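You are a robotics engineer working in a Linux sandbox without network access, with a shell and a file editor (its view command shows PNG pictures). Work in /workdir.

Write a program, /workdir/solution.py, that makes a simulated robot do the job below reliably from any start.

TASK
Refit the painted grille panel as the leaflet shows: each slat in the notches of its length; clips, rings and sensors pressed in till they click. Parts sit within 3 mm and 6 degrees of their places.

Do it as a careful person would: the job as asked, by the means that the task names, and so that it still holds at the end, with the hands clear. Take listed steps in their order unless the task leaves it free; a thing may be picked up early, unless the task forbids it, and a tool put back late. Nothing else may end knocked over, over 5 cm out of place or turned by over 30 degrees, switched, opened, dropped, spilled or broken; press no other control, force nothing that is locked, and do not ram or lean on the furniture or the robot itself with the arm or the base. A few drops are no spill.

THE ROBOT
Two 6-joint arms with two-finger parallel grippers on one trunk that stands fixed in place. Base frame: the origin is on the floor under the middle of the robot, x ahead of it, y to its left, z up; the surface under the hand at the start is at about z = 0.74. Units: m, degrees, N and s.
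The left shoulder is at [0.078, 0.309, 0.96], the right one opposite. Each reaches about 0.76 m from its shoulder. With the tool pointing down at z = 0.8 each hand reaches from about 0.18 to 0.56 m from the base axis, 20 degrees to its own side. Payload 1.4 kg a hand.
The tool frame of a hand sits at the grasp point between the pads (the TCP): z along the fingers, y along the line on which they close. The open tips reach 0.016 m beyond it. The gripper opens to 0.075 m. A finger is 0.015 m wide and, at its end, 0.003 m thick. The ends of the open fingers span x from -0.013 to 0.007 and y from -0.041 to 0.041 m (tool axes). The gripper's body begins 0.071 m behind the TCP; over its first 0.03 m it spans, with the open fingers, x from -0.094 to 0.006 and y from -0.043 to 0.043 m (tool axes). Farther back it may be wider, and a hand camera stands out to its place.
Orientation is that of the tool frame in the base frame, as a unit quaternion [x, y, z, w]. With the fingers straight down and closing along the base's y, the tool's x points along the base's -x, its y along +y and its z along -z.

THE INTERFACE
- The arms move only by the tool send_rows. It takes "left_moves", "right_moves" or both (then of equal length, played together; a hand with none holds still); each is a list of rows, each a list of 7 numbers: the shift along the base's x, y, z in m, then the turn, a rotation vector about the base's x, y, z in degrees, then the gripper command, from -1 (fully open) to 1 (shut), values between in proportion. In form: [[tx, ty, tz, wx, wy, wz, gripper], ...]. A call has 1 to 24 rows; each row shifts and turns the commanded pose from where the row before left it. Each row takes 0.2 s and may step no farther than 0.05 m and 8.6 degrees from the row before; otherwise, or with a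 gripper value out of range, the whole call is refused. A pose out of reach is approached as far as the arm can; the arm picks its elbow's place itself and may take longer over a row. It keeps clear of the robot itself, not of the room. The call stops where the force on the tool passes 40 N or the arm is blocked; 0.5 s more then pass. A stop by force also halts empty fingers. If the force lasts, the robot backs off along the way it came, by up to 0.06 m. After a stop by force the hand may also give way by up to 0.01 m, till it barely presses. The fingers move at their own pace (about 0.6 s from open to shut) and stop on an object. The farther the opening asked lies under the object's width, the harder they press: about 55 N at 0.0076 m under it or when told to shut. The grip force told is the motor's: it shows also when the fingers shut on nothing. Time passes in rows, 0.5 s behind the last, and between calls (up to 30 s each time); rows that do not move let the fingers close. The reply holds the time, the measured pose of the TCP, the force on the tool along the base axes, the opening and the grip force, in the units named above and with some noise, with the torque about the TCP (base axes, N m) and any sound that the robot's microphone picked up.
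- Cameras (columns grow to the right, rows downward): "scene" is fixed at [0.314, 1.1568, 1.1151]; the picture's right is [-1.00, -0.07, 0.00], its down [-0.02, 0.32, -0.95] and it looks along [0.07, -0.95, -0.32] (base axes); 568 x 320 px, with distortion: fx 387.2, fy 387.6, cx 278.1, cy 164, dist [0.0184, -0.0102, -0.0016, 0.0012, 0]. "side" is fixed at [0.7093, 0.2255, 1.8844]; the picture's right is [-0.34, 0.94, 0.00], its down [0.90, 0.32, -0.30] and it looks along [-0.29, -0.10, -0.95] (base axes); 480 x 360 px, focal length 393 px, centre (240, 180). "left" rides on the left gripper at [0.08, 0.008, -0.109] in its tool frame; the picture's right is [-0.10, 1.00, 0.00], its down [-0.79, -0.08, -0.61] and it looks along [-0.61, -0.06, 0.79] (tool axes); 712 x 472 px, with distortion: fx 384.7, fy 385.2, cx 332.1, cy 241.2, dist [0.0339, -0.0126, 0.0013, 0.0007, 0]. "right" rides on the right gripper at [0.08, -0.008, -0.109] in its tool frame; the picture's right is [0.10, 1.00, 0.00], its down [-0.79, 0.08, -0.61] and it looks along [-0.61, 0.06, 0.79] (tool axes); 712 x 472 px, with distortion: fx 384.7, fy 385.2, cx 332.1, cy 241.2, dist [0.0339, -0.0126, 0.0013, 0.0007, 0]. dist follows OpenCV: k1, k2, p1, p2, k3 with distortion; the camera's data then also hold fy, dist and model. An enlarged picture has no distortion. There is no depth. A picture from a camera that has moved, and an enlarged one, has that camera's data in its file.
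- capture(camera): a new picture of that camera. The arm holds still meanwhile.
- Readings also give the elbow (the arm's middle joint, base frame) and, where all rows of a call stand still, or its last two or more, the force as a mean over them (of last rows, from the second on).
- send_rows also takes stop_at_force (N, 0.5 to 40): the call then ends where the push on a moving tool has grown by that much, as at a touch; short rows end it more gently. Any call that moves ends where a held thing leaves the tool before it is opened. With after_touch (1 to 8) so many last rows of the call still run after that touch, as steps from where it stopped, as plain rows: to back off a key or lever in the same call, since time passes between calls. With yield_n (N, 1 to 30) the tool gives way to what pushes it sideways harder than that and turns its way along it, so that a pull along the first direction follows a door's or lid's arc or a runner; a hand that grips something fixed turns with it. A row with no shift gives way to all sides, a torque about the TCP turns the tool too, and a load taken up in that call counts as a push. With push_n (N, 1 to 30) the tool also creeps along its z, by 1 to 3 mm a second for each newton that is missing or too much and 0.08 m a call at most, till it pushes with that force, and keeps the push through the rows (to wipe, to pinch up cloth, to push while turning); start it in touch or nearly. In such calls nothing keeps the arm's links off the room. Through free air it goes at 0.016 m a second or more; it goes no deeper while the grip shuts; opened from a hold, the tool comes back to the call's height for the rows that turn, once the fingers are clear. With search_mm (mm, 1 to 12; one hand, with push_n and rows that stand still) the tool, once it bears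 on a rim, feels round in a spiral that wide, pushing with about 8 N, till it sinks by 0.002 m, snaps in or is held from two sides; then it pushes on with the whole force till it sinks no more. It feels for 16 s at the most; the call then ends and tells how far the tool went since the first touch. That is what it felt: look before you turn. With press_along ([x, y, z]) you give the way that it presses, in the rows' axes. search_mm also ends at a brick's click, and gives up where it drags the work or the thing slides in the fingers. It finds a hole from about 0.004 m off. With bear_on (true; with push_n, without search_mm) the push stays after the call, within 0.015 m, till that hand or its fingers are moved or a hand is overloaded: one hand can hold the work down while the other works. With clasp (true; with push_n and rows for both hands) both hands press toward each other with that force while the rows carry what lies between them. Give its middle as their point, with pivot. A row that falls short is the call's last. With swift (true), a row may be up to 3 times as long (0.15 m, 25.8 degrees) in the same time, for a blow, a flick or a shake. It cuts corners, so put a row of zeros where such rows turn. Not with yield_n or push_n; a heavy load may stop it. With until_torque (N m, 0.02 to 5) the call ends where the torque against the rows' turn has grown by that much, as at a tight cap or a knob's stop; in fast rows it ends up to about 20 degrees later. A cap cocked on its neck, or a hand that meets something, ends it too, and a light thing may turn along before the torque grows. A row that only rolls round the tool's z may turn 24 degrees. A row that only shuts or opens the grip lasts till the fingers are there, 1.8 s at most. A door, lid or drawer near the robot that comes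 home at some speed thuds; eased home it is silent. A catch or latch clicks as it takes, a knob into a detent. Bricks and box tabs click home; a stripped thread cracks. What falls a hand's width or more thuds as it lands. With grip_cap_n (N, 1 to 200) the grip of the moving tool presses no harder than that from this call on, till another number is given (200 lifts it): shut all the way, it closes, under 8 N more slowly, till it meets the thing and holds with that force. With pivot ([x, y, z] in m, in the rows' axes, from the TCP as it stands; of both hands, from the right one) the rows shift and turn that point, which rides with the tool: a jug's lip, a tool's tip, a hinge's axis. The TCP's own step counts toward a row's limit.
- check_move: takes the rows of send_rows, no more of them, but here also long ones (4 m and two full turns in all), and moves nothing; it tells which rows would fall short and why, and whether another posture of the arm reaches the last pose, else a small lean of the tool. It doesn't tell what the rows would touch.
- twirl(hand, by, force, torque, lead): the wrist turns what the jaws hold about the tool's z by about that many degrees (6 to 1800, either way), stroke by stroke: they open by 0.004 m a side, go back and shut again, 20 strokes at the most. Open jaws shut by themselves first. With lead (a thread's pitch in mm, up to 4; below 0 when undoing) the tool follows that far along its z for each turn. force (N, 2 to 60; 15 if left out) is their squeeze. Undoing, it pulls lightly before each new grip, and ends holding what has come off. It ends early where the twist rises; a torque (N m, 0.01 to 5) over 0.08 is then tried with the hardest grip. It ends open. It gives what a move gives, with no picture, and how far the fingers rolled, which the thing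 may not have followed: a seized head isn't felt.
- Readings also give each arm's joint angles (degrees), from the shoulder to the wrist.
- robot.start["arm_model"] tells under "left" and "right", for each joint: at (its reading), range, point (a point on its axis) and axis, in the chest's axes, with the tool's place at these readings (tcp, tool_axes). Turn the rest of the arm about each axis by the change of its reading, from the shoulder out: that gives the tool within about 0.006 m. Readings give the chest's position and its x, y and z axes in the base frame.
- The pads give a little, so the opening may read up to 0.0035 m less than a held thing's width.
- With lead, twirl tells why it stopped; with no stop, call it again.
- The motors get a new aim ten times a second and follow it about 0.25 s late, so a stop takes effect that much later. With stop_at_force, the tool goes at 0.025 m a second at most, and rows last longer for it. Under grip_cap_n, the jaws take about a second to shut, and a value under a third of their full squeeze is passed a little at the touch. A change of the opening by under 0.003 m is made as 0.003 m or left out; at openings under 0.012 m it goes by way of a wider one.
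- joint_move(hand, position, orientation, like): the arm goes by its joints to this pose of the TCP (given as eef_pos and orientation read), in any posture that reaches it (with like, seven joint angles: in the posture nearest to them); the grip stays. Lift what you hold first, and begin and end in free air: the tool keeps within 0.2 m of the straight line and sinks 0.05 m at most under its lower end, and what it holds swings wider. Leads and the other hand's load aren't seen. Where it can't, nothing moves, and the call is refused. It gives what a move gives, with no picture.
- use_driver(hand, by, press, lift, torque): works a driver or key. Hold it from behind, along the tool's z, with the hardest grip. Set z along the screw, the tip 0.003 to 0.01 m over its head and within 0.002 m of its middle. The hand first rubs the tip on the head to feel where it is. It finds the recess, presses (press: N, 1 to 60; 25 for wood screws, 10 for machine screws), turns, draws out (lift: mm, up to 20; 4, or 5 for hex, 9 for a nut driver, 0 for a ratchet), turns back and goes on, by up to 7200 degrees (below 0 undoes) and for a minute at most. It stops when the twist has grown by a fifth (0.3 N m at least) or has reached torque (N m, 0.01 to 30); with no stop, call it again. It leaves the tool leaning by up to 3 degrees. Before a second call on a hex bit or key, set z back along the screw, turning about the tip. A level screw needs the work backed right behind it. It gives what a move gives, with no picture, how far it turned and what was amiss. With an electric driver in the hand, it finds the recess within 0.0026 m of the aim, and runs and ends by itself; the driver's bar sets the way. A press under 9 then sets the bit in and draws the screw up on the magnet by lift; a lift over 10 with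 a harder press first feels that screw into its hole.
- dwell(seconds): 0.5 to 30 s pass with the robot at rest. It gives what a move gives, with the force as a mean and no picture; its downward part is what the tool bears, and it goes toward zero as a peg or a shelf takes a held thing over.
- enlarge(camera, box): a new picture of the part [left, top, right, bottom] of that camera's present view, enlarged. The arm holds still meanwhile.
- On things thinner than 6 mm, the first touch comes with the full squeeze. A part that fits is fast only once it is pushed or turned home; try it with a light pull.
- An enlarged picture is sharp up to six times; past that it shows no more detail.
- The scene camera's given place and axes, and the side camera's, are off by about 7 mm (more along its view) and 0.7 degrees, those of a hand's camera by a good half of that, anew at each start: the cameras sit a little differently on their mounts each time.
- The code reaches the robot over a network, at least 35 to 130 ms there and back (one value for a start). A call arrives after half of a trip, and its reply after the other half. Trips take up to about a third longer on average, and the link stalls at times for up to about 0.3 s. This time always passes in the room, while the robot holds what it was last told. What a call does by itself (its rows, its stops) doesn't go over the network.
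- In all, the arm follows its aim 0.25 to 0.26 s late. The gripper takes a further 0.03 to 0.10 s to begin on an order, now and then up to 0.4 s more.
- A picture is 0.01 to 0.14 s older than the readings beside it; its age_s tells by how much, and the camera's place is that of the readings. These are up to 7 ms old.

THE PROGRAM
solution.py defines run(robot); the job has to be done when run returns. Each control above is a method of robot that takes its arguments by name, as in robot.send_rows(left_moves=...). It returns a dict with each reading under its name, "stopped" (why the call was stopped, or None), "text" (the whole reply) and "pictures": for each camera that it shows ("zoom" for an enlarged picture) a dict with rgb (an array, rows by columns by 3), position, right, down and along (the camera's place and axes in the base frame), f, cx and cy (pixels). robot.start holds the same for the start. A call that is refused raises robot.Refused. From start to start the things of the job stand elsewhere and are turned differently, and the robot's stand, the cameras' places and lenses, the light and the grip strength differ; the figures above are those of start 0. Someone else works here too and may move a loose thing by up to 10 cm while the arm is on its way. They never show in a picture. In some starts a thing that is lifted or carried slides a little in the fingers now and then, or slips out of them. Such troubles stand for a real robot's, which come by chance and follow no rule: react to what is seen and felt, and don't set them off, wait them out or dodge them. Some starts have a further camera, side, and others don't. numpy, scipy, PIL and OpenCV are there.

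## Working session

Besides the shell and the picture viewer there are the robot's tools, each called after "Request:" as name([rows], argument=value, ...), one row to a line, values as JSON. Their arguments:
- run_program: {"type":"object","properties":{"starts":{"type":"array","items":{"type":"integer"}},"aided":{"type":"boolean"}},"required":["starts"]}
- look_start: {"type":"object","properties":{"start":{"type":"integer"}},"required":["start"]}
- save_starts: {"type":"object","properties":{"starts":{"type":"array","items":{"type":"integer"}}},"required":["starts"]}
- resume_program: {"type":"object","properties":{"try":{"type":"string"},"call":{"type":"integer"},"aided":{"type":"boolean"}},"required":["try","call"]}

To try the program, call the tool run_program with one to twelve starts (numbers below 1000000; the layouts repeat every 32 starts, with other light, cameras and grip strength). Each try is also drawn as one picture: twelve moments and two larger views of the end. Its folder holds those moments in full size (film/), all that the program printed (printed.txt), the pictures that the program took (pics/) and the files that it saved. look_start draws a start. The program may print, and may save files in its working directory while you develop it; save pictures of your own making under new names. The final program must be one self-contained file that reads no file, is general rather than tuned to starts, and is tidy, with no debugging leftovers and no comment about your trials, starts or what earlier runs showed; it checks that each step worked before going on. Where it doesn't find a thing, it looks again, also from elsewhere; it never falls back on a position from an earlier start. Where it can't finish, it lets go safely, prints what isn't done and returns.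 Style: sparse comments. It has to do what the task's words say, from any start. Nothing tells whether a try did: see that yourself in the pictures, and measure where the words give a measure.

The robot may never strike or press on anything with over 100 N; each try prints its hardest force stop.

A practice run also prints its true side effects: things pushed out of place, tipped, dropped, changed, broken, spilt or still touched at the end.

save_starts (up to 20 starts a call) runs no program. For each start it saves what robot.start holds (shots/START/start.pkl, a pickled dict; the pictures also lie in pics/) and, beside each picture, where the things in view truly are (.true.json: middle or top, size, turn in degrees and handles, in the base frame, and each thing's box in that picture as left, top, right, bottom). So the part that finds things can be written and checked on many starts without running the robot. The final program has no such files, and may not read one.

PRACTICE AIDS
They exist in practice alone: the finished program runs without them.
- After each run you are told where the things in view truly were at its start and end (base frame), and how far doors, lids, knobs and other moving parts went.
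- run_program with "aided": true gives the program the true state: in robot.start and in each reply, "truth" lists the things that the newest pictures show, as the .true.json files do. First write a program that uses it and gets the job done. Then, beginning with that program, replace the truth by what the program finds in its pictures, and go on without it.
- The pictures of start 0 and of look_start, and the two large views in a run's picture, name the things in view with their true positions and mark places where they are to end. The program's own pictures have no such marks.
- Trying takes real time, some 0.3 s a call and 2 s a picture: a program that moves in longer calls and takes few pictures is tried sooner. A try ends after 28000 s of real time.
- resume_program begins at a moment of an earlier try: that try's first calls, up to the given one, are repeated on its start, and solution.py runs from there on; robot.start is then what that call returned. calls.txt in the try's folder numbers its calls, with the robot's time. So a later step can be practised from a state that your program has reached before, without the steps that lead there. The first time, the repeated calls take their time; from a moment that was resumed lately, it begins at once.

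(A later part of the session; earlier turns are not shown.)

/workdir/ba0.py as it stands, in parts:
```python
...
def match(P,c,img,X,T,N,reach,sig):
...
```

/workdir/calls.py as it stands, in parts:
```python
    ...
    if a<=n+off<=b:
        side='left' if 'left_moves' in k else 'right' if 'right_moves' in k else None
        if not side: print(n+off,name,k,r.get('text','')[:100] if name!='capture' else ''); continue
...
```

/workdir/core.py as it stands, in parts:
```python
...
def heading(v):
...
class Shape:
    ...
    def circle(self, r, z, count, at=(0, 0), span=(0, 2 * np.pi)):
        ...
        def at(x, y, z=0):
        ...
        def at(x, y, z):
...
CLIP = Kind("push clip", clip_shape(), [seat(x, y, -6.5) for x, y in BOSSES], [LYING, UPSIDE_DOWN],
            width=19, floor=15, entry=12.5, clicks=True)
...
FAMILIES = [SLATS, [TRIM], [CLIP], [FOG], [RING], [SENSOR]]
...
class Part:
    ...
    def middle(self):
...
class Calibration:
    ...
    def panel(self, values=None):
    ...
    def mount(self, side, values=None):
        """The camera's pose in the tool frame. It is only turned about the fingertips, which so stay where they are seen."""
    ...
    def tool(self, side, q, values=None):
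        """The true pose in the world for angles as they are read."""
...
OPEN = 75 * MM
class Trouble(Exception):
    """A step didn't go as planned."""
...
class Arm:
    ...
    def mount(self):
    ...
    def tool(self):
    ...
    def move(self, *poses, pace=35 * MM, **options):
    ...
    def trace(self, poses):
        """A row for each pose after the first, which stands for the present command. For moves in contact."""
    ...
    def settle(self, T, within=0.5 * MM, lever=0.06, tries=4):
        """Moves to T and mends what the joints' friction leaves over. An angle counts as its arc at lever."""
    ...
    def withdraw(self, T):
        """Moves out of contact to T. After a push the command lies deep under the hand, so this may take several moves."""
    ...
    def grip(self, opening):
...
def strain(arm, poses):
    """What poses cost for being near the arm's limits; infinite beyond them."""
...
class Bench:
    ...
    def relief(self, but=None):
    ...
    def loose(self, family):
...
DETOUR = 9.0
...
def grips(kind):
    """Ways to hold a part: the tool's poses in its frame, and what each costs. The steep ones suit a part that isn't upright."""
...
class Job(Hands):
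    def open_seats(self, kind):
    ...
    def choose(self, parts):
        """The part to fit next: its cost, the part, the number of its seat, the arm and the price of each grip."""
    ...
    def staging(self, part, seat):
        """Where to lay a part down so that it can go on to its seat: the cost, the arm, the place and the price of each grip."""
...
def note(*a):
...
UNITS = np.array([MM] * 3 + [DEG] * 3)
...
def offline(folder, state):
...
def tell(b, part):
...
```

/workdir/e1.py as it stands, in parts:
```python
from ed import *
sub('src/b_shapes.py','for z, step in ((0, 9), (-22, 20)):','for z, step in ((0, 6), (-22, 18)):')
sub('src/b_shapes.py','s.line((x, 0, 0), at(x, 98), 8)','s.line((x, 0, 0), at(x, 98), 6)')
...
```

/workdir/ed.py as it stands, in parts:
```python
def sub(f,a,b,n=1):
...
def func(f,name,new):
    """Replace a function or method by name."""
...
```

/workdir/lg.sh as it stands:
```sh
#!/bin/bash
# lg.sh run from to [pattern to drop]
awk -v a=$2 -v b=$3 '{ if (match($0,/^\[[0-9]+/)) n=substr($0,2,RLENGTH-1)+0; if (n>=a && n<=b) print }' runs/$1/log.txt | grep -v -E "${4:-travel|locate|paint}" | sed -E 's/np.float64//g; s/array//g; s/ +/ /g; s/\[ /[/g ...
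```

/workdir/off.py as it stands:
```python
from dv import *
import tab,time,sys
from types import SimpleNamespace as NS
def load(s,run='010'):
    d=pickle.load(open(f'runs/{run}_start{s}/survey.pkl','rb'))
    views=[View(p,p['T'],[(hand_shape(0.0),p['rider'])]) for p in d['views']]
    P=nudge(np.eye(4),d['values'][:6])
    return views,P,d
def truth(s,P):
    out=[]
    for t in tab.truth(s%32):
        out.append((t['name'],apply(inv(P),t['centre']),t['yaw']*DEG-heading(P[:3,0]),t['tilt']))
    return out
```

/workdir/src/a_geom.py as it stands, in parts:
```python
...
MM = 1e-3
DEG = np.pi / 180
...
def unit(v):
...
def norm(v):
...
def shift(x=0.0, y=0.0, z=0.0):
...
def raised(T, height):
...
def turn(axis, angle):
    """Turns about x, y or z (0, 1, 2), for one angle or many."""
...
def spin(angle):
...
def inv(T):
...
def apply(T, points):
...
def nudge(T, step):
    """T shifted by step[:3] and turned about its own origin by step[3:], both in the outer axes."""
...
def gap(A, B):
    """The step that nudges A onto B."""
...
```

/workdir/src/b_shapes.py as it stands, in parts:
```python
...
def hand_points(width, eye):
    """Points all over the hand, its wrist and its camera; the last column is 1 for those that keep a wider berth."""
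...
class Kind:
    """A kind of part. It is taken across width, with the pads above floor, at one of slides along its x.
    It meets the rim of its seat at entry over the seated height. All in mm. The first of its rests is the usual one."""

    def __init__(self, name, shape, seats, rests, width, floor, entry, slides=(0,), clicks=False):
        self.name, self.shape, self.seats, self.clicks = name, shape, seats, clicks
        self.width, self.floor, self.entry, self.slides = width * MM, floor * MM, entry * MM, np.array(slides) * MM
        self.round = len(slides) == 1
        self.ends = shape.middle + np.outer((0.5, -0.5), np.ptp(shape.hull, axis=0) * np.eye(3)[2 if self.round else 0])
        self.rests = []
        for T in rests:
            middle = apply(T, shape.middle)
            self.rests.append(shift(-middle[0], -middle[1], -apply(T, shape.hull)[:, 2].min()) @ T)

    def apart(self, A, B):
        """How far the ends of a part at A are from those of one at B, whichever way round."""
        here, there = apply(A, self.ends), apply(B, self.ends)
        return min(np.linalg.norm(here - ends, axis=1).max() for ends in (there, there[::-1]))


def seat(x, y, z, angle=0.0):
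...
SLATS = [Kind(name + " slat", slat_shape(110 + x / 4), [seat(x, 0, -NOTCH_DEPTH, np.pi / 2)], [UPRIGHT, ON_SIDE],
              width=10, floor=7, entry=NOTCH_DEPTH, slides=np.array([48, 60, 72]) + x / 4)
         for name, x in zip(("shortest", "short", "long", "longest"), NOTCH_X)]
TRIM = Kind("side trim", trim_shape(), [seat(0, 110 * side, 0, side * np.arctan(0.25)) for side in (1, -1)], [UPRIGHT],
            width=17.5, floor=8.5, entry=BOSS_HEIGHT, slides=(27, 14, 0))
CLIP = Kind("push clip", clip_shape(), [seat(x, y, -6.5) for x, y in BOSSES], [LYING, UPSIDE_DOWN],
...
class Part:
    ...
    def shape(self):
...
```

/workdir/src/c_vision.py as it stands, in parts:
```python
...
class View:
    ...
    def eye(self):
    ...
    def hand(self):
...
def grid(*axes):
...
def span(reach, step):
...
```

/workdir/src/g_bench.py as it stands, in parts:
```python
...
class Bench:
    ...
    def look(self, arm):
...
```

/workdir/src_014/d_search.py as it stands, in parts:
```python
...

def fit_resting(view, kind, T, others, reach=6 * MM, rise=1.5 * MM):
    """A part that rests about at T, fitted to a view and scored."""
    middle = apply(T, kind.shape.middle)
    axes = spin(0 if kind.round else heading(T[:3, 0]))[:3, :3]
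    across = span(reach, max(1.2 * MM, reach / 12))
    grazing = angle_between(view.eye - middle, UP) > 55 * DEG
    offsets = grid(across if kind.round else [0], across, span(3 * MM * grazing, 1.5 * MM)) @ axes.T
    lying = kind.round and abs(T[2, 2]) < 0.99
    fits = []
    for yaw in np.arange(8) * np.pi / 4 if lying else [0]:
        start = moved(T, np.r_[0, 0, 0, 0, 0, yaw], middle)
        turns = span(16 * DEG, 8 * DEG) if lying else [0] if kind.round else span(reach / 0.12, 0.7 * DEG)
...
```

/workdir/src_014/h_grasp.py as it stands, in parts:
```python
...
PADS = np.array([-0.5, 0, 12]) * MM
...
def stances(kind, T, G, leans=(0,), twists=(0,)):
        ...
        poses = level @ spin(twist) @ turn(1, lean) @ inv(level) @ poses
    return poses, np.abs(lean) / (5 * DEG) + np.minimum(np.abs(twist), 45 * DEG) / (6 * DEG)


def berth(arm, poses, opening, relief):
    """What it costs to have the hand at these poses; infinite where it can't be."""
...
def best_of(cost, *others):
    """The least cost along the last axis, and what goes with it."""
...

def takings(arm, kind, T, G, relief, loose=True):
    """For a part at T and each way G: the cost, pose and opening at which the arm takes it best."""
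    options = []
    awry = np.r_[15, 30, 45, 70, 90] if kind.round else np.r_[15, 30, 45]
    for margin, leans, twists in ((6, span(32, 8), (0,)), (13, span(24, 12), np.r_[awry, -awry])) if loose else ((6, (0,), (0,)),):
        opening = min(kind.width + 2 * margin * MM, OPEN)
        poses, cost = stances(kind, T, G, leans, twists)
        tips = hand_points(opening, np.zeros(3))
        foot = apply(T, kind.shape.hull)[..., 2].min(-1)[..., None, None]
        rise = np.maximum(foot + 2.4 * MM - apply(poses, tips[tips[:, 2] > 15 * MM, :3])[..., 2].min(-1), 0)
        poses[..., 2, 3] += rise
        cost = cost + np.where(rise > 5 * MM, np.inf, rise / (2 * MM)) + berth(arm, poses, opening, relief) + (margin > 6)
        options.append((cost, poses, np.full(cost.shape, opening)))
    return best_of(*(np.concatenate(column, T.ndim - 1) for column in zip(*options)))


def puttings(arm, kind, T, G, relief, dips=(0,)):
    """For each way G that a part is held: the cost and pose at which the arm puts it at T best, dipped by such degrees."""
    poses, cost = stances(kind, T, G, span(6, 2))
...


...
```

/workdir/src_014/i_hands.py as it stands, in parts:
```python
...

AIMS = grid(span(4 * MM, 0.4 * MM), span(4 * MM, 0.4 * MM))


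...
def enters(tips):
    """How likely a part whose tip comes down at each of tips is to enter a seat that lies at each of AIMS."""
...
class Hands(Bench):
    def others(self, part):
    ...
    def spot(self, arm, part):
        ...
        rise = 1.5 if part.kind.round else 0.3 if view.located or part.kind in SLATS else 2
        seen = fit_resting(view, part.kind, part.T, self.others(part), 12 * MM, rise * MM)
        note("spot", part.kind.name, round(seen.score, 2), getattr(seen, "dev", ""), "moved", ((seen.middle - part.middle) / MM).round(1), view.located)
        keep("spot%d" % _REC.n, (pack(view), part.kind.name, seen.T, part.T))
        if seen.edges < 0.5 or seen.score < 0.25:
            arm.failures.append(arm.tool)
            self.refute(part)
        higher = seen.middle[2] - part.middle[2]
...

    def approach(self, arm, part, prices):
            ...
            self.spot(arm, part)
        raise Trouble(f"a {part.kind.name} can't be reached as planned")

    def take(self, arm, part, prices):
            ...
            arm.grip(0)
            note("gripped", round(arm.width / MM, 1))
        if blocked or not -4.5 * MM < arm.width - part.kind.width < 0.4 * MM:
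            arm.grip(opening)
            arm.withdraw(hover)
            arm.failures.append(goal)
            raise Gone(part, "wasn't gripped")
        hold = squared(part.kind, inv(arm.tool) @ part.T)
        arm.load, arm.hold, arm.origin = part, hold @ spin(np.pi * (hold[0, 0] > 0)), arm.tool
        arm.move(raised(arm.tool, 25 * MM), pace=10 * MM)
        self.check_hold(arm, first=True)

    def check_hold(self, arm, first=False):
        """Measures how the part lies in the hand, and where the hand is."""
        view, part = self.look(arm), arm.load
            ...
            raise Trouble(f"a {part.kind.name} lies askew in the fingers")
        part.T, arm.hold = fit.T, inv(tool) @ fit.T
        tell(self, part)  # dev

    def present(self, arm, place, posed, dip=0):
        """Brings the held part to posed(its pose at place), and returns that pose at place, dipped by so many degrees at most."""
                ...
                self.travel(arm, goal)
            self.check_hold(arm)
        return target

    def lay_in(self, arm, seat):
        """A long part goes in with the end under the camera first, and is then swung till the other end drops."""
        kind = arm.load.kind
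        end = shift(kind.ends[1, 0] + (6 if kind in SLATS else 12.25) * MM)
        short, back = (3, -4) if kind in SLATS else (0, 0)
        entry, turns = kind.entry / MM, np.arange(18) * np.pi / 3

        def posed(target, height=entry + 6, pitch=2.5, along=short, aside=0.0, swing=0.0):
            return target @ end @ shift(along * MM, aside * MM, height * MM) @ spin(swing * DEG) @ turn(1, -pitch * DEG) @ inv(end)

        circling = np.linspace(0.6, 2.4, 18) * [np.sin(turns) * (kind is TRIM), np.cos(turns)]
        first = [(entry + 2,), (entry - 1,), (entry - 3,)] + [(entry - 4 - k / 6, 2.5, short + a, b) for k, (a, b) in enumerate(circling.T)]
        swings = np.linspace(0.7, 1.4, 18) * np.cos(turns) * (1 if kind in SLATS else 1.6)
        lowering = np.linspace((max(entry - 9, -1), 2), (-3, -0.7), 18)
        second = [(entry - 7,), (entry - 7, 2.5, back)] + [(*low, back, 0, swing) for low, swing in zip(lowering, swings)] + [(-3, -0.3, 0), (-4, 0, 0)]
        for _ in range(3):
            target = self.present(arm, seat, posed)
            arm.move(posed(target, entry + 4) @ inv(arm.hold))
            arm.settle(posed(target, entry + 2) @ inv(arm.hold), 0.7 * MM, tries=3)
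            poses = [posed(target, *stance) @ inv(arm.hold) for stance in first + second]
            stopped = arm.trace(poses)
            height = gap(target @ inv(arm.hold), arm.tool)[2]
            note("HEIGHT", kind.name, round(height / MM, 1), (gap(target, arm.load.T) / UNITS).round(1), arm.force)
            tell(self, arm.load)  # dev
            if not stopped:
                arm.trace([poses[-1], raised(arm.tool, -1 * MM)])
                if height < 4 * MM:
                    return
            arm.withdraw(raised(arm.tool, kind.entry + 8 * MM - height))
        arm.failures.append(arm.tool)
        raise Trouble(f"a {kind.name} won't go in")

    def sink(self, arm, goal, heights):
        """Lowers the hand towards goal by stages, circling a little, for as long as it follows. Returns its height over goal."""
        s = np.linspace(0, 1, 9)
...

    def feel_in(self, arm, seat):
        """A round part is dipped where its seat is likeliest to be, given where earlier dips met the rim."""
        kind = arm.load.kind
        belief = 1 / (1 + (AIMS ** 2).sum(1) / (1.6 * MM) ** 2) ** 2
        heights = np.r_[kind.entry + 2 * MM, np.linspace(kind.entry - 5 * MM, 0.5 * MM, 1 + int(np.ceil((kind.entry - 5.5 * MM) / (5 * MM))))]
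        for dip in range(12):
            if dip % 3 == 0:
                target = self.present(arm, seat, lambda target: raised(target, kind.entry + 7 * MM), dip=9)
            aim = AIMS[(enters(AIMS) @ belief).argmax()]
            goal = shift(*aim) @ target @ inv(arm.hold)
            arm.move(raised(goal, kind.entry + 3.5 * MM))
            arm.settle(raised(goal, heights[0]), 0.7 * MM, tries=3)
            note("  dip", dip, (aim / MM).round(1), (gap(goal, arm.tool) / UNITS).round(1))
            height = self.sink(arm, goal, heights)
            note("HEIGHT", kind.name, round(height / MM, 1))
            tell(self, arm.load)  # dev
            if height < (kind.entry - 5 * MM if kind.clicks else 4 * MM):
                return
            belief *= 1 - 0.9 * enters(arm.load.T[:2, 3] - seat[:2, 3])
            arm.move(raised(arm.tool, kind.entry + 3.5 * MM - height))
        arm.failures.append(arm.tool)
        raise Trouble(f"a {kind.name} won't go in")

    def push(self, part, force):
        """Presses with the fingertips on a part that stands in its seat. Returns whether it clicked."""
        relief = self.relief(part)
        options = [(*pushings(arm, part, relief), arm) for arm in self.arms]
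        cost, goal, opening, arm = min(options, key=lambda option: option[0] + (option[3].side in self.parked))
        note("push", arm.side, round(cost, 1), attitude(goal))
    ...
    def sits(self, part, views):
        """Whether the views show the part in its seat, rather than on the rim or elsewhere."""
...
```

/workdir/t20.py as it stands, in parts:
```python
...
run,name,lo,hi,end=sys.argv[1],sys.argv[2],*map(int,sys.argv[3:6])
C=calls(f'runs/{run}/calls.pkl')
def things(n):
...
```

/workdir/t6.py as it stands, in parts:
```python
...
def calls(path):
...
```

View /workdir/tmp/a.png

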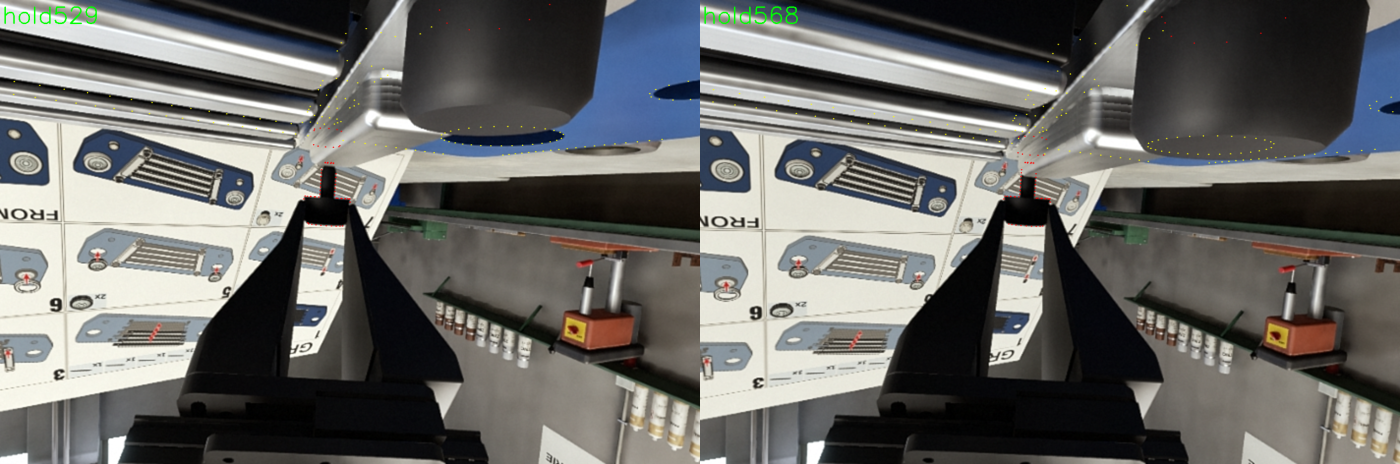

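```bash
cd /workdir; cat > e3.py <<'EOF'
from ed import *
# kinds
sub('src/b_shapes.py','''    It meets the rim of its seat at entry over the seated height. All in mm. The first of its rests is the usual one."""

    def __init__(self, name, shape, seats, rests, width, floor, entry, slides=(0,), clicks=False):
        self.name, self.shape, self.seats, self.clicks = name, shape, seats, clicks
''','''    It meets the rim of its seat at entry over the seated height, and goes in slanted by so many degrees.
    Lengths are in mm. The first of its rests is the usual one."""

    def __init__(self, name, shape, seats, rests, width, floor, entry, slides=(0,), slant=0, clicks=False):
        self.name, self.shape, self.seats, self.slant, self.clicks = name, shape, seats, slant, clicks
''')
sub('src/b_shapes.py','slides=np.array([48, 60, 72]) + x / 4)','slides=np.array([48, 60, 72]) + x / 4, slant=4.5)')
sub('src/b_shapes.py','slides=(27, 14, 0))','slides=(27, 14, 0), slant=9)')
# grasp planning
func('src/h_grasp.py','takings','''
def takings(arm, kind, T, G, relief, loose=True):
    """For a part at T and each way G: the cost, pose and opening at which the arm takes it best."""
    ways = [(6, span(32 * loose, 8), (0,))]
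    if loose and not kind.round:
        ways.append((13, span(24, 12), (-45, -30, -15, 15, 30, 45)))
    options = []
    for margin, leans, twists in ways:
        opening = min(kind.width + 2 * margin * MM, OPEN)
        poses, cost = stances(kind, T, G, leans, twists)
        tips = hand_points(opening, np.zeros(3))
        foot = apply(T, kind.shape.hull)[..., 2].min(-1)[..., None, None]
        rise = np.maximum(foot + 2.4 * MM - apply(poses, tips[tips[:, 2] > 15 * MM, :3])[..., 2].min(-1), 0)
        poses[..., 2, 3] += rise
        cost = cost + np.where(rise > 5 * MM, np.inf, rise / (2 * MM)) + berth(arm, poses, opening, relief) + (margin > 6)
        options.append((cost, poses, np.full(cost.shape, opening)))
    return best_of(*(np.concatenate(column, T.ndim - 1) for column in zip(*options)))
''')
func('src/h_grasp.py','puttings','''
def dipped(poses, degrees):
    return poses @ shift(*PADS) @ turn(1, -degrees * DEG) @ shift(*-PADS)


def puttings(arm, kind, T, G, relief, dips=(0,)):
    """For each way G that a part is held: the cost and pose at which the arm puts it at T best, dipped by such degrees."""
    poses, cost = stances(kind, T, G, span(6, 2))
    poses = np.concatenate([dipped(poses, dip) for dip in dips], -3)
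    cost = np.concatenate([4 * cost + abs(dip) for dip in dips])
    room = berth(arm, poses, kind.width + 4 * MM, relief)
    if kind.slant:
        room = np.maximum(room, berth(arm, raised(dipped(poses, kind.slant), 4 * MM), kind.width, relief))
    return best_of(cost + room, poses)
''')
sub('src/h_grasp.py','np.abs(lean) / (5 * DEG) + np.minimum(np.abs(twist), 45 * DEG) / (6 * DEG)','np.abs(lean) / (5 * DEG) + np.abs(twist) / (6 * DEG)')
# spot
sub('src/d_search.py','def fit_resting(view, kind, T, others, reach=6 * MM, rise=1.5 * MM):\n    """A part that rests about at T, fitted to a view and scored."""',
 'def fit_resting(view, kind, T, others, reach=6 * MM, rise=1.5 * MM, any_way=True):\n    """A part that rests about at T, fitted to a view and scored. A round one that lies may point any way."""')
sub('src/d_search.py','for yaw in np.arange(8) * np.pi / 4 if lying else [0]:','for yaw in np.arange(8 if lying and any_way else 1) * np.pi / 4:')
sub('src/i_hands.py','''        seen = fit_resting(view, part.kind, part.T, self.others(part), 12 * MM, rise * MM)
''','''        seen = fit_resting(view, part.kind, part.T, self.others(part), 12 * MM, rise * MM, any_way=False)
        if seen.score < 0.6:
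            seen = fit_resting(view, part.kind, part.T, self.others(part), 12 * MM, rise * MM)
''')
sub('src/i_hands.py','if seen.edges < 0.5 or seen.score < 0.25:','if seen.edges < (0.4 if part.astray else 0.5) or seen.score < 0.25:')
sub('src/i_hands.py','''        raise Trouble(f"a {part.kind.name} can't be reached as planned")''','''        arm.failures.append(arm.tool)
        raise Trouble(f"a {part.kind.name} can't be reached as planned")''')
sub('src/i_hands.py','''            note("gripped", round(arm.width / MM, 1))
''','''            note("gripped", round(arm.width / MM, 1))
            if part.kind is TRIM and arm.width > TRIM.width + 2 * MM:
                # The pads have caught its plate, so the hand is lower than reckoned.
                arm.grip(opening)
                arm.error[2] -= 3.5 * MM
                arm.settle(goal, 1.0 * MM, tries=2)
                arm.grip(0)
                note("gripped again", round(arm.width / MM, 1))
''')
sub('src/i_hands.py','"""Measures how the part lies in the hand, and where the hand is."""','"""Measures how the part lies in the hand. Returns whether the panel showed where the hand is."""')
sub('src/i_hands.py','''        part.T, arm.hold = fit.T, inv(tool) @ fit.T
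        tell(self, part)  # dev
''','''        part.T, arm.hold = fit.T, inv(tool) @ fit.T
        tell(self, part)  # dev
        return view.located
''')
sub('src/i_hands.py','''            self.check_hold(arm)
        return target
''','''            if not self.check_hold(arm) and any(place is seat for seat in part.kind.seats):
                arm.move(raised(goal, 35 * MM))
                self.look(arm)
                arm.move(posed(target) @ inv(arm.hold))
        return target
''')
func('src/i_hands.py','lay_in','''
    def lay_in(self, arm, seat):
        """A long part goes in slanted, with the end under the camera first. That end is drawn against its stop,
        and the other one is swung while it sinks, till it drops."""
        part, kind = arm.load, arm.load.kind
        inset, stages = (6, LAYING_A_SLAT) if kind in SLATS else (12.25, LAYING_A_TRIM)
        end = shift(kind.ends[1, 0] + inset * MM)
        times = np.cumsum(stages[:, 0])
        rows = np.arange(times[-1] + 1)
        stances = np.array([np.interp(rows, times, column) for column in stages[:, 1:].T]).T
        stances[:, 3:] *= np.sin(rows * np.pi / 3)[:, None]

        def posed(target, height=stances[0, 0] + 4, pitch=kind.slant, along=stances[0, 2], aside=0.0, swing=0.0):
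            return target @ end @ shift(along * MM, aside * MM, height * MM) @ spin(swing * DEG) @ turn(1, -pitch * DEG) @ inv(end)

        for attempt in range(4):
            target = self.present(arm, seat, posed)
            poses = [posed(target, *stance) @ inv(arm.hold) for stance in stances]
            arm.move(raised(poses[0], 2 * MM))
            arm.settle(poses[0], 0.7 * MM, tries=3)
            stopped = arm.trace(poses)
            height = gap(target @ inv(arm.hold), arm.tool)[2]
            note("HEIGHT", kind.name, round(height / MM, 1), (gap(target, arm.load.T) / UNITS).round(1), arm.force)
            tell(self, arm.load)  # dev
            if not stopped:
                arm.trace([poses[-1], raised(arm.tool, -1 * MM)])
                view = self.look(arm)
                part.T = seat
                if height < 3 * MM and (self.sits(part, [view]) or attempt > 1):
                    return
            arm.withdraw(raised(arm.tool, kind.entry + 8 * MM - height))
        arm.failures.append(arm.tool)
        raise Trouble(f"a {kind.name} won't go in")
''')
func('src/i_hands.py','feel_in','''
    def feel_in(self, arm, seat):
        """A round part is dipped where it is likeliest to go in, given where earlier dips met the rim.
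        The doubt is greatest along the camera's ray, and a tilted hand creeps ahead as it sinks."""
        kind = arm.load.kind
        untried = np.ones(len(AIMS))
        heights = np.r_[kind.entry + 2 * MM, np.linspace(kind.entry - 5 * MM, 0.5 * MM, 1 + int(np.ceil((kind.entry - 5.5 * MM) / (5 * MM))))]
        for dip in range(20):
            if dip % 4 == 0:
                target = self.present(arm, seat, lambda target: raised(target, kind.entry + 7 * MM), dip=9)
                ray = unit(seat[:3, 3] - apply(arm.tool, arm.mount[:3, 3]))[:2]
                spread = np.linalg.cholesky((1.5 * MM) ** 2 * np.eye(2) + (3 * MM) ** 2 * np.outer(ray, ray))
                likely = (1 + (np.linalg.solve(spread, (AIMS + 1.2 * MM * arm.tool[:2, 2]).T) ** 2).sum(0)) ** -2
            aim = AIMS[(enters(AIMS) @ (likely * untried)).argmax()]
            goal = shift(*aim) @ target @ inv(arm.hold)
            arm.move(raised(goal, kind.entry + 3.5 * MM))
            arm.settle(raised(goal, heights[0]), 0.7 * MM, tries=3)
            untried *= 1 - 0.85 * enters(arm.load.T[:2, 3] - seat[:2, 3])
            note("  dip", dip, (aim / MM).round(1), (gap(goal, arm.tool) / UNITS).round(1))
            height = self.sink(arm, goal, heights)
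            note("HEIGHT", kind.name, round(height / MM, 1))
            tell(self, arm.load)  # dev
            if height < (kind.entry - 5 * MM if kind.clicks else 4 * MM):
                return
            arm.move(raised(arm.tool, kind.entry + 3.5 * MM - height))
        arm.failures.append(arm.tool)
        raise Trouble(f"a {kind.name} won't go in")
''')
sub('src/i_hands.py','''AIMS = grid(span(4 * MM, 0.4 * MM), span(4 * MM, 0.4 * MM))
''','''AIMS = grid(span(7 * MM, 0.5 * MM), span(7 * MM, 0.5 * MM))

# Stages in mm and degrees: rows, the first end's height, the slant, the shift along, and how far it is rocked aside and swung.
LAYING_A_SLAT = np.array([(0, 12, 4.5, 4.5, 0, 0), (1, 11.6, 4.5, 4.5, 1.6, 0), (23, 3, 4.5, 4.5, 2.6, 0), (6, 0, 4.5, -7.5, 0, 0),
                          (3, -1, 3.6, -7.5, 0, 0.8), (45, -2, -1.2, -7.5, 0, 1.3), (15, -3, -0.5, 0, 0, 0.9), (3, -3.5, 0, 0, 0, 0)])
LAYING_A_TRIM = np.array([(0, 8, 9, -3, 0, 0), (6, 4, 9, -3, 1.2, 0), (18, 1.5, 9, 4, 2.2, 0), (6, 0.5, 4.5, 1, 0, 1.4),
                          (36, 0, -1.5, -1, 0, 2.4), (6, -3, 0, 0, 0, 0)])
''')
EOF
python3 e3.py; python3 build.py; cat t15.py | head -30; ls runs/01[34]_start*/state*.pkl | awk -F/ '{print $2}' | uniq -c
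```

```text
# replay kept spot views of run 013 through the new fit_resting
from dv import *
import glob,re
K={k.name:k for k in KINDS}
for s in range(4):
    out=[]
    for f in sorted(glob.glob(f'runs/013_start{s}/spot*.pkl'),key=lambda f:int(re.findall(r'\d+',f)[-1])):
        p,name,T=pickle.load(open(f,'rb'))[:3]; v=unpack(p); k=K[name]
        seen=fit_resting(v,k,shift(0.002,-0.002,0)@T,[(PANEL,np.eye(4))],12*MM,(1.5 if k.round else .3)*MM)
        out.append(f"{re.findall(r'[0-9]+',f)[-1]}:{name.split()[-1]} {seen.edges:.2f}/{seen.score:.2f}"+(f" d{norm(seen.T[:3,3]-T[:3,3])/MM:.0f}" if norm(seen.T[:3,3]-T[:3,3])>1.5*MM else ''))
    print(s,'; '.join(out))
     12 013_start0
     27 013_start1
     30 013_start2
     24 013_start3
     23 014_start0
     25 014_start1
      8 014_start3206
     71 014_start3207
     10 014_start3208
     60 014_start3209
     29 014_start4
     52 014_start5
```

```bash
cd /workdir; cat > t23.py <<'EOF'
# planning feasibility of every part in each surveyed layout
from core import *
import glob,re,os,sys,time
np.set_printoptions(suppress=True,linewidth=220,precision=1)
for run in sys.argv[1:]:
    folder=f'runs/{run}'
    states=sorted(int(re.findall(r'\d+',os.path.basename(f))[0]) for f in glob.glob(folder+'/state*.pkl'))
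    try: b=offline(folder,states[0])
    except Exception as e: print(run,'skip',e); continue
    out=[]
    for fam in FAMILIES:
        while b.loose(fam):
            parts=b.loose(fam)[:1] if fam is SLATS else b.loose(fam)
            if not b.open_seats(parts[0].kind): parts[0].kind=[k for k in SLATS if b.open_seats(k)][0]
            cost,part,seat,arm,prices=b.choose(parts)
            s=f'{cost:.0f}'
            if cost>DETOUR: s+=f'/{b.staging(part,seat)[0]:.0f}'
            out.append(s); part.seat=seat; part.T=part.kind.seats[seat]
        out.append('|')
    print(run,' '.join(out),flush=True)
EOF
time (python3 t23.py 013_start2 013_start3 014_start0 014_start1 014_start4 & python3 t23.py 014_start5 014_start3206 014_start3207 014_start3208 014_start3209; wait)
```

```text
013_start2 0 1 1 0 | 2 3 | 5 9 inf/3 inf/4 | 1 1 | 0 2 | 0 1 |
014_start5 1 1 5 1 | 2 2 | 5 5 inf/4 inf/6 | 0 0 | 0 1 | 0 0 |
013_start3 0 0 1 2 | 2 5 | 2 6 10/3 inf/6 | 0 1 | 0 2 | 0 0 |
014_start3206 1 2 0 0 | 2 2 | 3 5 inf/9 inf/inf | 0 1 | 1 1 | 0 |
014_start0 0 1 1 0 | 2 2 | 2 3 4 inf/9 | 0 0 | 1 0 | 1 0 |
014_start3207 2 1 0 0 | 2 2 | 6 inf/3 inf/4 inf/5 | 0 2 | 1 1 | 1 1 |
014_start1 1 0 2 0 | 2 2 | 3 5 inf/3 inf/4 | 1 1 | 1 1 | 0 1 |
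014_start3208 0 0 1 1 | 2 2 | 2 2 inf/3 inf/11 | 1 0 | 1 2 | 0 1 |
014_start3209 1 1 1 1 | 2 5 | 2 5 6 inf/5 | 0 0 | 0 0 | 0 0 |
014_start4 1 0 1 0 | 3 5 | 3 inf/3 15/3 inf/6 | 0 1 | 0 0 | 0 0 |
real	0m17.786s
user	0m34.357s
sys	0m0.580s
```

```bash
cd /workdir; cat > t24.py <<'EOF'
from core import *
import glob,re,os,sys,time
np.set_printoptions(suppress=True,linewidth=220,precision=1)
folder='runs/014_start3206'
states=sorted(int(re.findall(r'\d+',os.path.basename(f))[0]) for f in glob.glob(folder+'/state*.pkl'))
b=offline(folder,states[0])
print([(p.kind.name[:8],round(p.score,2),(p.middle[:2]/MM).round()) for p in b.parts])
G,own=grips(CLIP); relief=b.relief()
im=cv2.applyColorMap(np.clip(relief.maps[0].astype(int)*6,0,255).astype(np.uint8),cv2.COLORMAP_VIRIDIS)
for p in b.loose([CLIP]):
    c=[(takings(a,CLIP,p.T,G,relief)[0]+own).min() for a in b.arms]
    base=b.calibration.panel()@p.T
    print((p.middle/MM).round(),'base',base[:3,3].round(3),'axis',round(heading(base[:3,2])/DEG),c,[np.isfinite(strain(a,stances(CLIP,p.T,G,span(32,8))[0].reshape(-1,4,4))).sum() for a in b.arms])
    if np.isinf(min(c)): cv2.circle(im,tuple(((p.middle[:2]-relief.LOW)/MM).astype(int)[::-1].tolist()),30,(0,0,255),2)
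cv2.imwrite('tmp/a.png',im[300:1150,200:1600][::-1,::-1])
EOF
python3 t24.py; grep -i "parking" shots/6/pics/*side*.true.json | head -0; python3 - <<'EOF'
import json,glob
f=glob.glob('/workdir/shots/6/**/*scene*.true.json',recursive=True)[0]
t=json.load(open(f)); t=t['things'] if isinstance(t,dict) else t
print([(x['name'],x['centre']) for x in t if 'sensor' in x['name'] or 'clip' in x['name']])
EOF
```

```text
[('shortest', 0.77, array([-173., -171.])), ('longest ', 0.77, array([-235.,   67.])), ('short sl', 0.76, array([-162.,  113.])), ('shortest', 0.41, array([-274., -134.])), ('side tri', 0.86, array([ -35., -334.])), ('side tri', 0.85, array([-115.,  460.])), ('push cli', 0.91, array([ 140., -176.])), ('push cli', 0.89, array([-191., -304.])), ('push cli', 0.88, array([-208., -389.])), ('push cli', np.float64(0.86), array([-113., -405.])), ('fog ligh', 0.81, array([126., -43.])), ('fog ligh', 0.73, array([-85., 281.])), ('fog ligh', 0.74, array([ 150., -356.])), ('fog ligh', 0.63, array([ 44., 410.])), ('parking ', 0.83, array([-169.,  273.]))]
[ 140. -176.  -21.] base [ 0.7 -0.   0.7] axis -53 [np.float64(inf), np.float64(inf)] [np.int64(15), np.int64(0)]
[-191. -304.  -20.] base [ 0.4 -0.2  0.8] axis 163 [np.float64(2.9025000000000003), np.float64(2.7)] [np.int64(161), np.int64(236)]
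[-208. -389.  -21.] base [ 0.3 -0.2  0.7] axis 64 [np.float64(4.443437730272484), np.float64(0.2)] [np.int64(172), np.int64(154)]
[-113. -405.  -21.] base [ 0.4 -0.2  0.7] axis -10 [np.float64(inf), np.float64(6.281173835675551)] [np.int64(19), np.int64(75)]
[('parking sensor', [0.361, 0.423, 0.753]), ('parking sensor', [0.414, 0.319, 0.753]), ('push clip', [0.337, -0.154, 0.749]), ('push clip', [0.415, -0.253, 0.749]), ('push clip', [0.32, -0.239, 0.749]), ('push clip', [0.67, -0.027, 0.749])]
```

View /workdir/tmp/a.png

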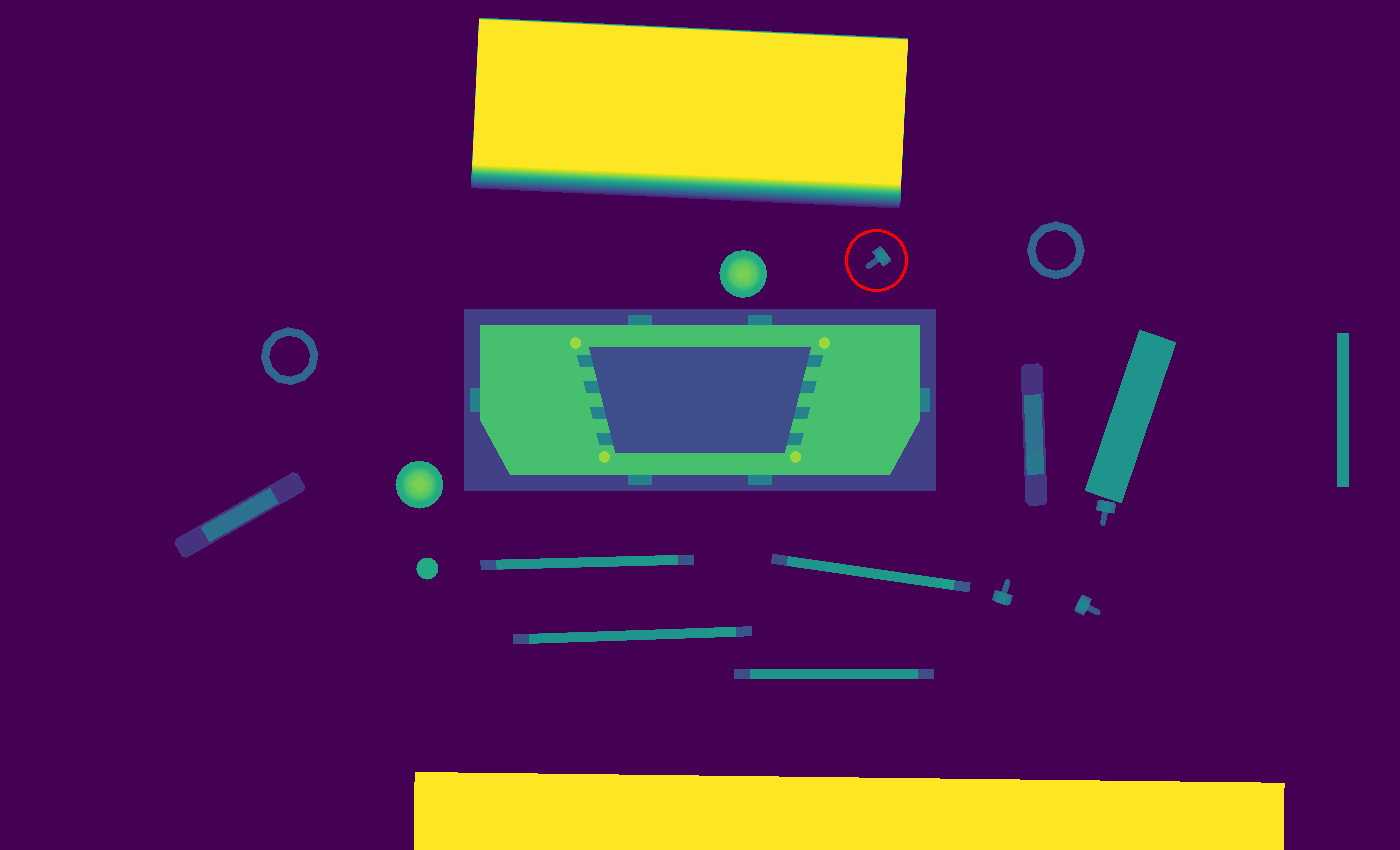

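```bash
cd /workdir; W=180 ./lg.sh 013_start0 52 66 "paint|locate"; W=180 ./lg.sh 013_start1 100 113 "paint|locate"; cat > t25.py <<'EOF'
from t6 import *
for run,ns in (('013_start0',(62,63,64)),('013_start1',(110,111,112))):
    C=calls(f'runs/{run}/calls.pkl')
    for n in ns:
        name,k,r=C[n]
        print(n,name,len(k.get('left_moves',k.get('right_moves',[]))),r.get('stopped'),r.get('heard'),r.get('left_gripper_width'),r.get('right_gripper_width'),r['text'][:150].replace('\n',' '))
        t=r.get('truth'); t=t['things'] if isinstance(t,dict) else t
        if t: print([(x['name'],x['centre'],x['tilt']) for x in t if 'slat' in x['name']])
EOF
python3 t25.py; cat t5.py | head -30
```

```text
[52 102s] identify [('long slat', (0.47), (1.0)), ('longest slat', (0.35), (1.0)), ('shortest slat', (0.31), (1.0)), ('short slat', (0.14), (1.0))]
[52 102s] costs [[0.2]] 0 0 0
[52 102s] take left long slat cost 0.2 tilt (0, -1, -82) miss [74.7 -342.4 -186.8 4.1 7.4 -138.9]
[54 111s] travel right [-294.0 -684.0 209.] miss [-0.4 3.4 0.6] [0.4 -0.4 -0.3] None
[55 116s] travel left [-212.0 -54.0 23.] miss [1.4 0.6 -0.1] [0.1 -0.2 -0.4] None
[56 116s] spot long slat 0.6 (0.69, 0.88, 122) moved [-3.0 -6.2 -0.] True
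[56 116s] take left long slat cost 0.4 tilt (0, 0, -83) miss [1.3 -8.2 -0.6 0.1 -0.3 -1.2]
[59 119s] at part [-0.8 0.1 0.1 0.1 -0.2 0.1]
[60 120s] gripped 9.2
[62 121s] hold [(0.88, 56, ([-1.2, 0.3, -0.0 , 0.3, 0.1, -0.5])), (0.89, 83, ([-1.5, -0.4, 5.9, 0.8, 7.7, 0.3]))] width 9.2
[62 121s] truth-est [-3.6 0.5 0.4] z 0.776 tilt 0 est 0.8 yaw -1.0
[62 121s] put 0.0 (0, 0, -90)
[62 121s] present miss [227.6 110.2 13.3 -2.6 -0.8 -7.7]
[63 124s] GONE a long slat slipped out of the fingers [-81.0 -83.0 32.]
[63 124s] truth-est [-53.4 -16.4 -50.5] z 0.751 tilt 0 est 1.5 yaw -2.4
[65 130s] travel left [-81.0 -50.0 163.] miss [-0.1 1.1 0.4] [-0.2 0.0 0.6] None
[100 181s] SITS long slat 0.61 64 1.0 0.98 off 2.7 [-0.6 0.1 2.4 -0.0 2.5 -0.] True
[100 181s] truth-est [-0.9 -12.6 1.8] z 0.771 tilt 0 est 0.3 yaw -1.4
[101 183s] travel left [-143.0 97.0 117.] miss [-0.7 0.2 -1.2] [-0.5 0.2 -0.4] None
[102 183s] identify [('longest slat', 0.75, (1.0)), ('short slat', 0.64, (1.0)), ('long slat', 0.63, (1.0)), ('shortest slat', (0.62), (1.0))]
[102 183s] costs [[1.7]] 0 0 0
[102 183s] take left longest slat cost 1.7 tilt (18, 0, -100) miss [3.2 62.9 -93.6 -23.7 -20.5 -102.6]
[103 188s] travel left [-138.0 158.0 24.] miss [1.8 -1.4 -2.4] [0.0 -0.5 0.1] None
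[104 188s] spot longest slat 0.56 (0.61, 0.92, 77) moved [-0.0 -1.6 -0.1] True
[104 188s] take left longest slat cost 1.8 tilt (18, 0, -100) miss [1.8 -2.5 -2.8 0.1 -0.4 0.5]
[107 191s] at part [0.3 0.1 0.7 -0.2 0.1 -0.3]
[108 192s] gripped 9.5
[110 193s] hold [(0.67, 50, ([0.3, 0.0 , 0.3, 0.1, -0.2, -0.1])), (0.85, 50, ([-0.1, -0.1, 3.1, -0.3, 0.4, -0.1]))] width 9.5
[110 193s] truth-est [1.9 -8.6 0.6] z 0.775 tilt 0 est 0.8 yaw -1.0
[110 193s] put 1.3 (18, 0, -90)
[110 193s] present miss [177.5 -99.9 14.0 -2.8 -0.2 9.4]
[111 196s] GONE a longest slat slipped out of the fingers [40.0 -2.0 23.]
[111 196s] truth-est [-0.6 -12.6 -20.2] z 0.771 tilt 0 est 2.1 yaw -1.4
[112 198s] travel left [33.0 153.0 89.] miss [-1.0 0.4 1.7] [-0.3 -0.4 0.1] None
62 capture 0 None None None None taken
[('shortest slat', [0.324, 0.035, 0.751], 0), ('short slat', [0.247, 0.34, 0.751], 0), ('long slat', [0.272, 0.088, 0.776], 0), ('longest slat', [0.329, 0.337, 0.751], 0)]
63 send_rows 12 stopped in row 7 (left hand): the held thing left the tool; the commanded pose is now the measured one None 0.0 0.0 time: 123.7 left_eef_pos: [0.3972, 0.1696, 0.8143] left_orientation: [0.7, 0.714, 0.004, -0.006] left_contact_force: [-2.1, 1.5, 1.0] left_torque: [0.
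[('shortest slat', [0.324, 0.035, 0.751], 0), ('short slat', [0.247, 0.34, 0.751], 0), ('long slat', [0.349, 0.101, 0.751], 0), ('longest slat', [0.329, 0.337, 0.751], 0)]
64 send_rows 24 None None 0.0 0.0 time: 129.2 left_eef_pos: [0.392, 0.146, 0.9235] left_orientation: [-0.584, 0.797, -0.097, -0.117] left_contact_force: [2.2, -0.5, -0.2] left_torque: 
[('shortest slat', [0.324, 0.035, 0.751], 0), ('short slat', [0.247, 0.34, 0.751], 0), ('long slat', [0.349, 0.101, 0.751], 0), ('longest slat', [0.329, 0.337, 0.751], 0)]
110 capture 0 None None None None taken
[('shortest slat', [0.357, -0.069, 0.751], 0), ('short slat', [0.517, 0.1, 0.771], 0), ('long slat', [0.542, 0.1, 0.771], 0), ('longest slat', [0.381, 0.199, 0.775], 0)]
111 send_rows 11 stopped in row 11 (left hand): the held thing left the tool; the commanded pose is now the measured one None 0.0 0.0 time: 196.1 left_eef_pos: [0.5689, 0.158, 0.8056] left_orientation: [0.698, 0.691, -0.124, 0.137] left_contact_force: [1.5, 0.3, 0.8] left_torque: [0.
[('shortest slat', [0.357, -0.069, 0.751], 0), ('short slat', [0.517, 0.1, 0.771], 0), ('long slat', [0.542, 0.1, 0.771], 0), ('longest slat', [0.569, 0.099, 0.771], 0)]
112 send_rows 4 None None 0.0 0.0 time: 197.6 left_eef_pos: [0.5638, 0.2528, 0.8601] left_orientation: [0.651, 0.674, -0.238, 0.256] left_contact_force: [-5.9, -1.2, -0.6] left_torque:
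[('shortest slat', [0.357, -0.069, 0.751], 0), ('short slat', [0.517, 0.1, 0.771], 0), ('long slat', [0.542, 0.1, 0.771], 0), ('longest slat', [0.569, 0.099, 0.771], 0)]
from off import *
def align(parts,tr):
    A=[];B=[]
    for p in parts:
        k=min(range(16),key=lambda k:norm(tr[k][1]-p.middle))
        if p.score>0.6 and norm(tr[k][1]-p.middle)<0.025 and p.kind not in SLATS: A.append(tr[k][1][:2]);B.append(p.middle[:2])
    A=np.array(A);B=np.array(B); a=A-A.mean(0); b=B-B.mean(0)
    ang=np.arctan2((a[:,0]*b[:,1]-a[:,1]*b[:,0]).sum(),(a*b).sum())
    return shift(*B.mean(0))@spin(ang)@shift(*-A.mean(0))
if __name__=='__main__':
  for s in map(int,sys.argv[1:]):
    views,P,d=load(s); t=time.time()
    g=[v.table_grey() for v in views]; grey=np.median([x for x in g if x])
    for v,x in zip(views,g): v.grey=x or grey
    L=find_leaflet(views[5]); fx=[(PANEL,np.eye(4)),(STAND,inv(P)),(LEAFLET,L)]
    c=apply(inv(P),[(0.15,-.53,0),(0.15,.8,0),(.8,-.53,0),(.8,.8,0)])[:,:2]
    E=Evidence(views,c.min(0),c.max(0),TABLE,fx); t1=time.time()-t
    B=E.blocks(); parts=find_parts(views,E,FAMILIES,fx+B); tr=truth(s,P)
    M=align(parts,tr); tr=[(a,apply(M,b),c,d) for a,b,c,d in tr]
    print('start',s,'blocks',len(B),'t',round(t1,1),round(time.time()-t,1),'align',(M[:2,3]/MM).round(),round(heading(M[:3,0])/DEG,1))
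    used=set()
    for p in parts:
        k=min(range(16),key=lambda k:norm(tr[k][1]-p.middle)); e=(p.middle-tr[k][1])/MM
        ok=norm(e)<8 and tr[k][0]==p.kind.name
        if ok: used.add(k)
        if (not ok and p.score>0.45) or ok and (p.score<0.62 or norm(e)>4): print('  ','ok ' if ok else 'BAD',p.kind.name,round(p.score,2),p.dev,round(p.sight,2),'rough',round(p.rough,2),'view',p.view,(p.middle/MM).round(),e.round(1) if norm(e)<30 else '',tr[k][0] if norm(e)<30 and not ok else '')
    print('   missed',[(tr[k][0],(tr[k][1]/MM).round()) for k in range(16) if k not in used])
    im=np.dstack([E.maps[2,8],E.maps[2,:8].max(0),E.maps[2,11]//2+E.maps[4,10]//2])[66:-66,66:-66].copy()
    cv2.imwrite(f'tmp/ev{s}.png',im[::-1,::-1])
```

```bash
cd /workdir; cat > t26.py <<'EOF'
# truth after each deliberate drop
from t6 import *
import re,glob,os
for run in sys.argv[1:]:
    folder=f'runs/{run}'; C=calls(folder+'/calls.pkl')
    states=sorted(int(re.findall(r'\d+',os.path.basename(f))[0]) for f in glob.glob(folder+'/state*.pkl'))
    out=[]
    for l in open(folder+'/log.txt'):
        m=re.match(r'\[(\d+) .*DROPPED (\D+) (\d+) (\d+) \[(.*)\]',l)
        if not m: continue
        n=int(m[1]); st=pickle.load(open(f'{folder}/state{max(s for s in states if s<=n)}.pkl','rb'))
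        P=nudge(np.eye(4),st['cal']['values'][:6]); at=np.array(m[5].split(),float)*MM
        t=C[min(n+4,len(C)-1)][2]['truth']; t=t['things'] if isinstance(t,dict) else t
        same=[x for x in t if x['name']==m[2]]
        if not same: out.append(f'{n} {m[2]} ?'); continue
        x=min(same,key=lambda x:norm(apply(inv(P),x['centre'])[:2]-at[:2])); c=apply(inv(P),x['centre'])
        out.append(f"{n} {m[2].split()[-1]} from {(at/MM).round().astype(int).tolist()} d{norm(c[:2]-at[:2])/MM:.0f} z{x['centre'][2]*1000-770:.0f} t{x['tilt']}")
    print(run,'; '.join(out))
EOF
python3 t26.py 014_start320{6,7,8,9}; ls runs/014_start320*/search*.pkl | wc -l
```

```text
014_start3206 65 shortest slat ?; 120 long slat ?
014_start3207 63 slat from [42, -4, 39] d16 z4 t5; 83 slat from [-41, -1, 37] d88 z-25 t90; 128 slat from [-13, -7, 35] d25 z-2 t91; 288 trim from [-52, 248, 30] d33 z-22 t0; 305 trim from [-16, 173, 27] d63 z-16 t168; 340 trim from [0, -110, 26] d27 z12 t3; 645 clip from [-69, -134, 31] d140 z-20 t90; 664 clip from [-58, -95, 29] d64 z-8 t90; 713 clip from [-58, -97, 32] d34 z-7 t101; 821 clip from [45, -206, 28] d136 z-7 t101; 862 light from [3, 249, 36] d69 z-13 t0; 880 light from [3, 218, 36] d145 z-13 t0; 996 light from [21, 180, 27] d22 z12 t46; 1070 ring from [22, 181, 39] d47 z16 t19; 1122 sensor from [129, 171, 34] d33 z-17 t180; 1139 sensor from [-31, 175, 31] d193 z-17 t180
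014_start3208 66 slat from [-113, -109, 32] d54 z-10 t5; 83 slat from [-7, -30, 36] d50 z3 t90; 165 slat from [-38, -2, 36] d71 z11 t0
014_start3209 67 slat from [9, 3, 34] d284 z-19 t0; 156 slat from [-12, 3, 35] d38 z9 t91; 187 slat from [-95, -99, 33] d150 z6 t3; 215 trim from [2, 110, 47] d23 z19 t9; 315 trim from [6, -78, 37] d140 z-22 t0; 403 side trim ?; 602 push clip ?; 650 push clip ?; 671 push clip ?; 807 push clip ?; 832 push clip ?; 891 fog light ?; 907 fog light ?; 936 fog light ring ?; 955 fog light ring ?; 974 fog light ring ?; 1050 parking sensor ?; 1067 parking sensor ?
94
```

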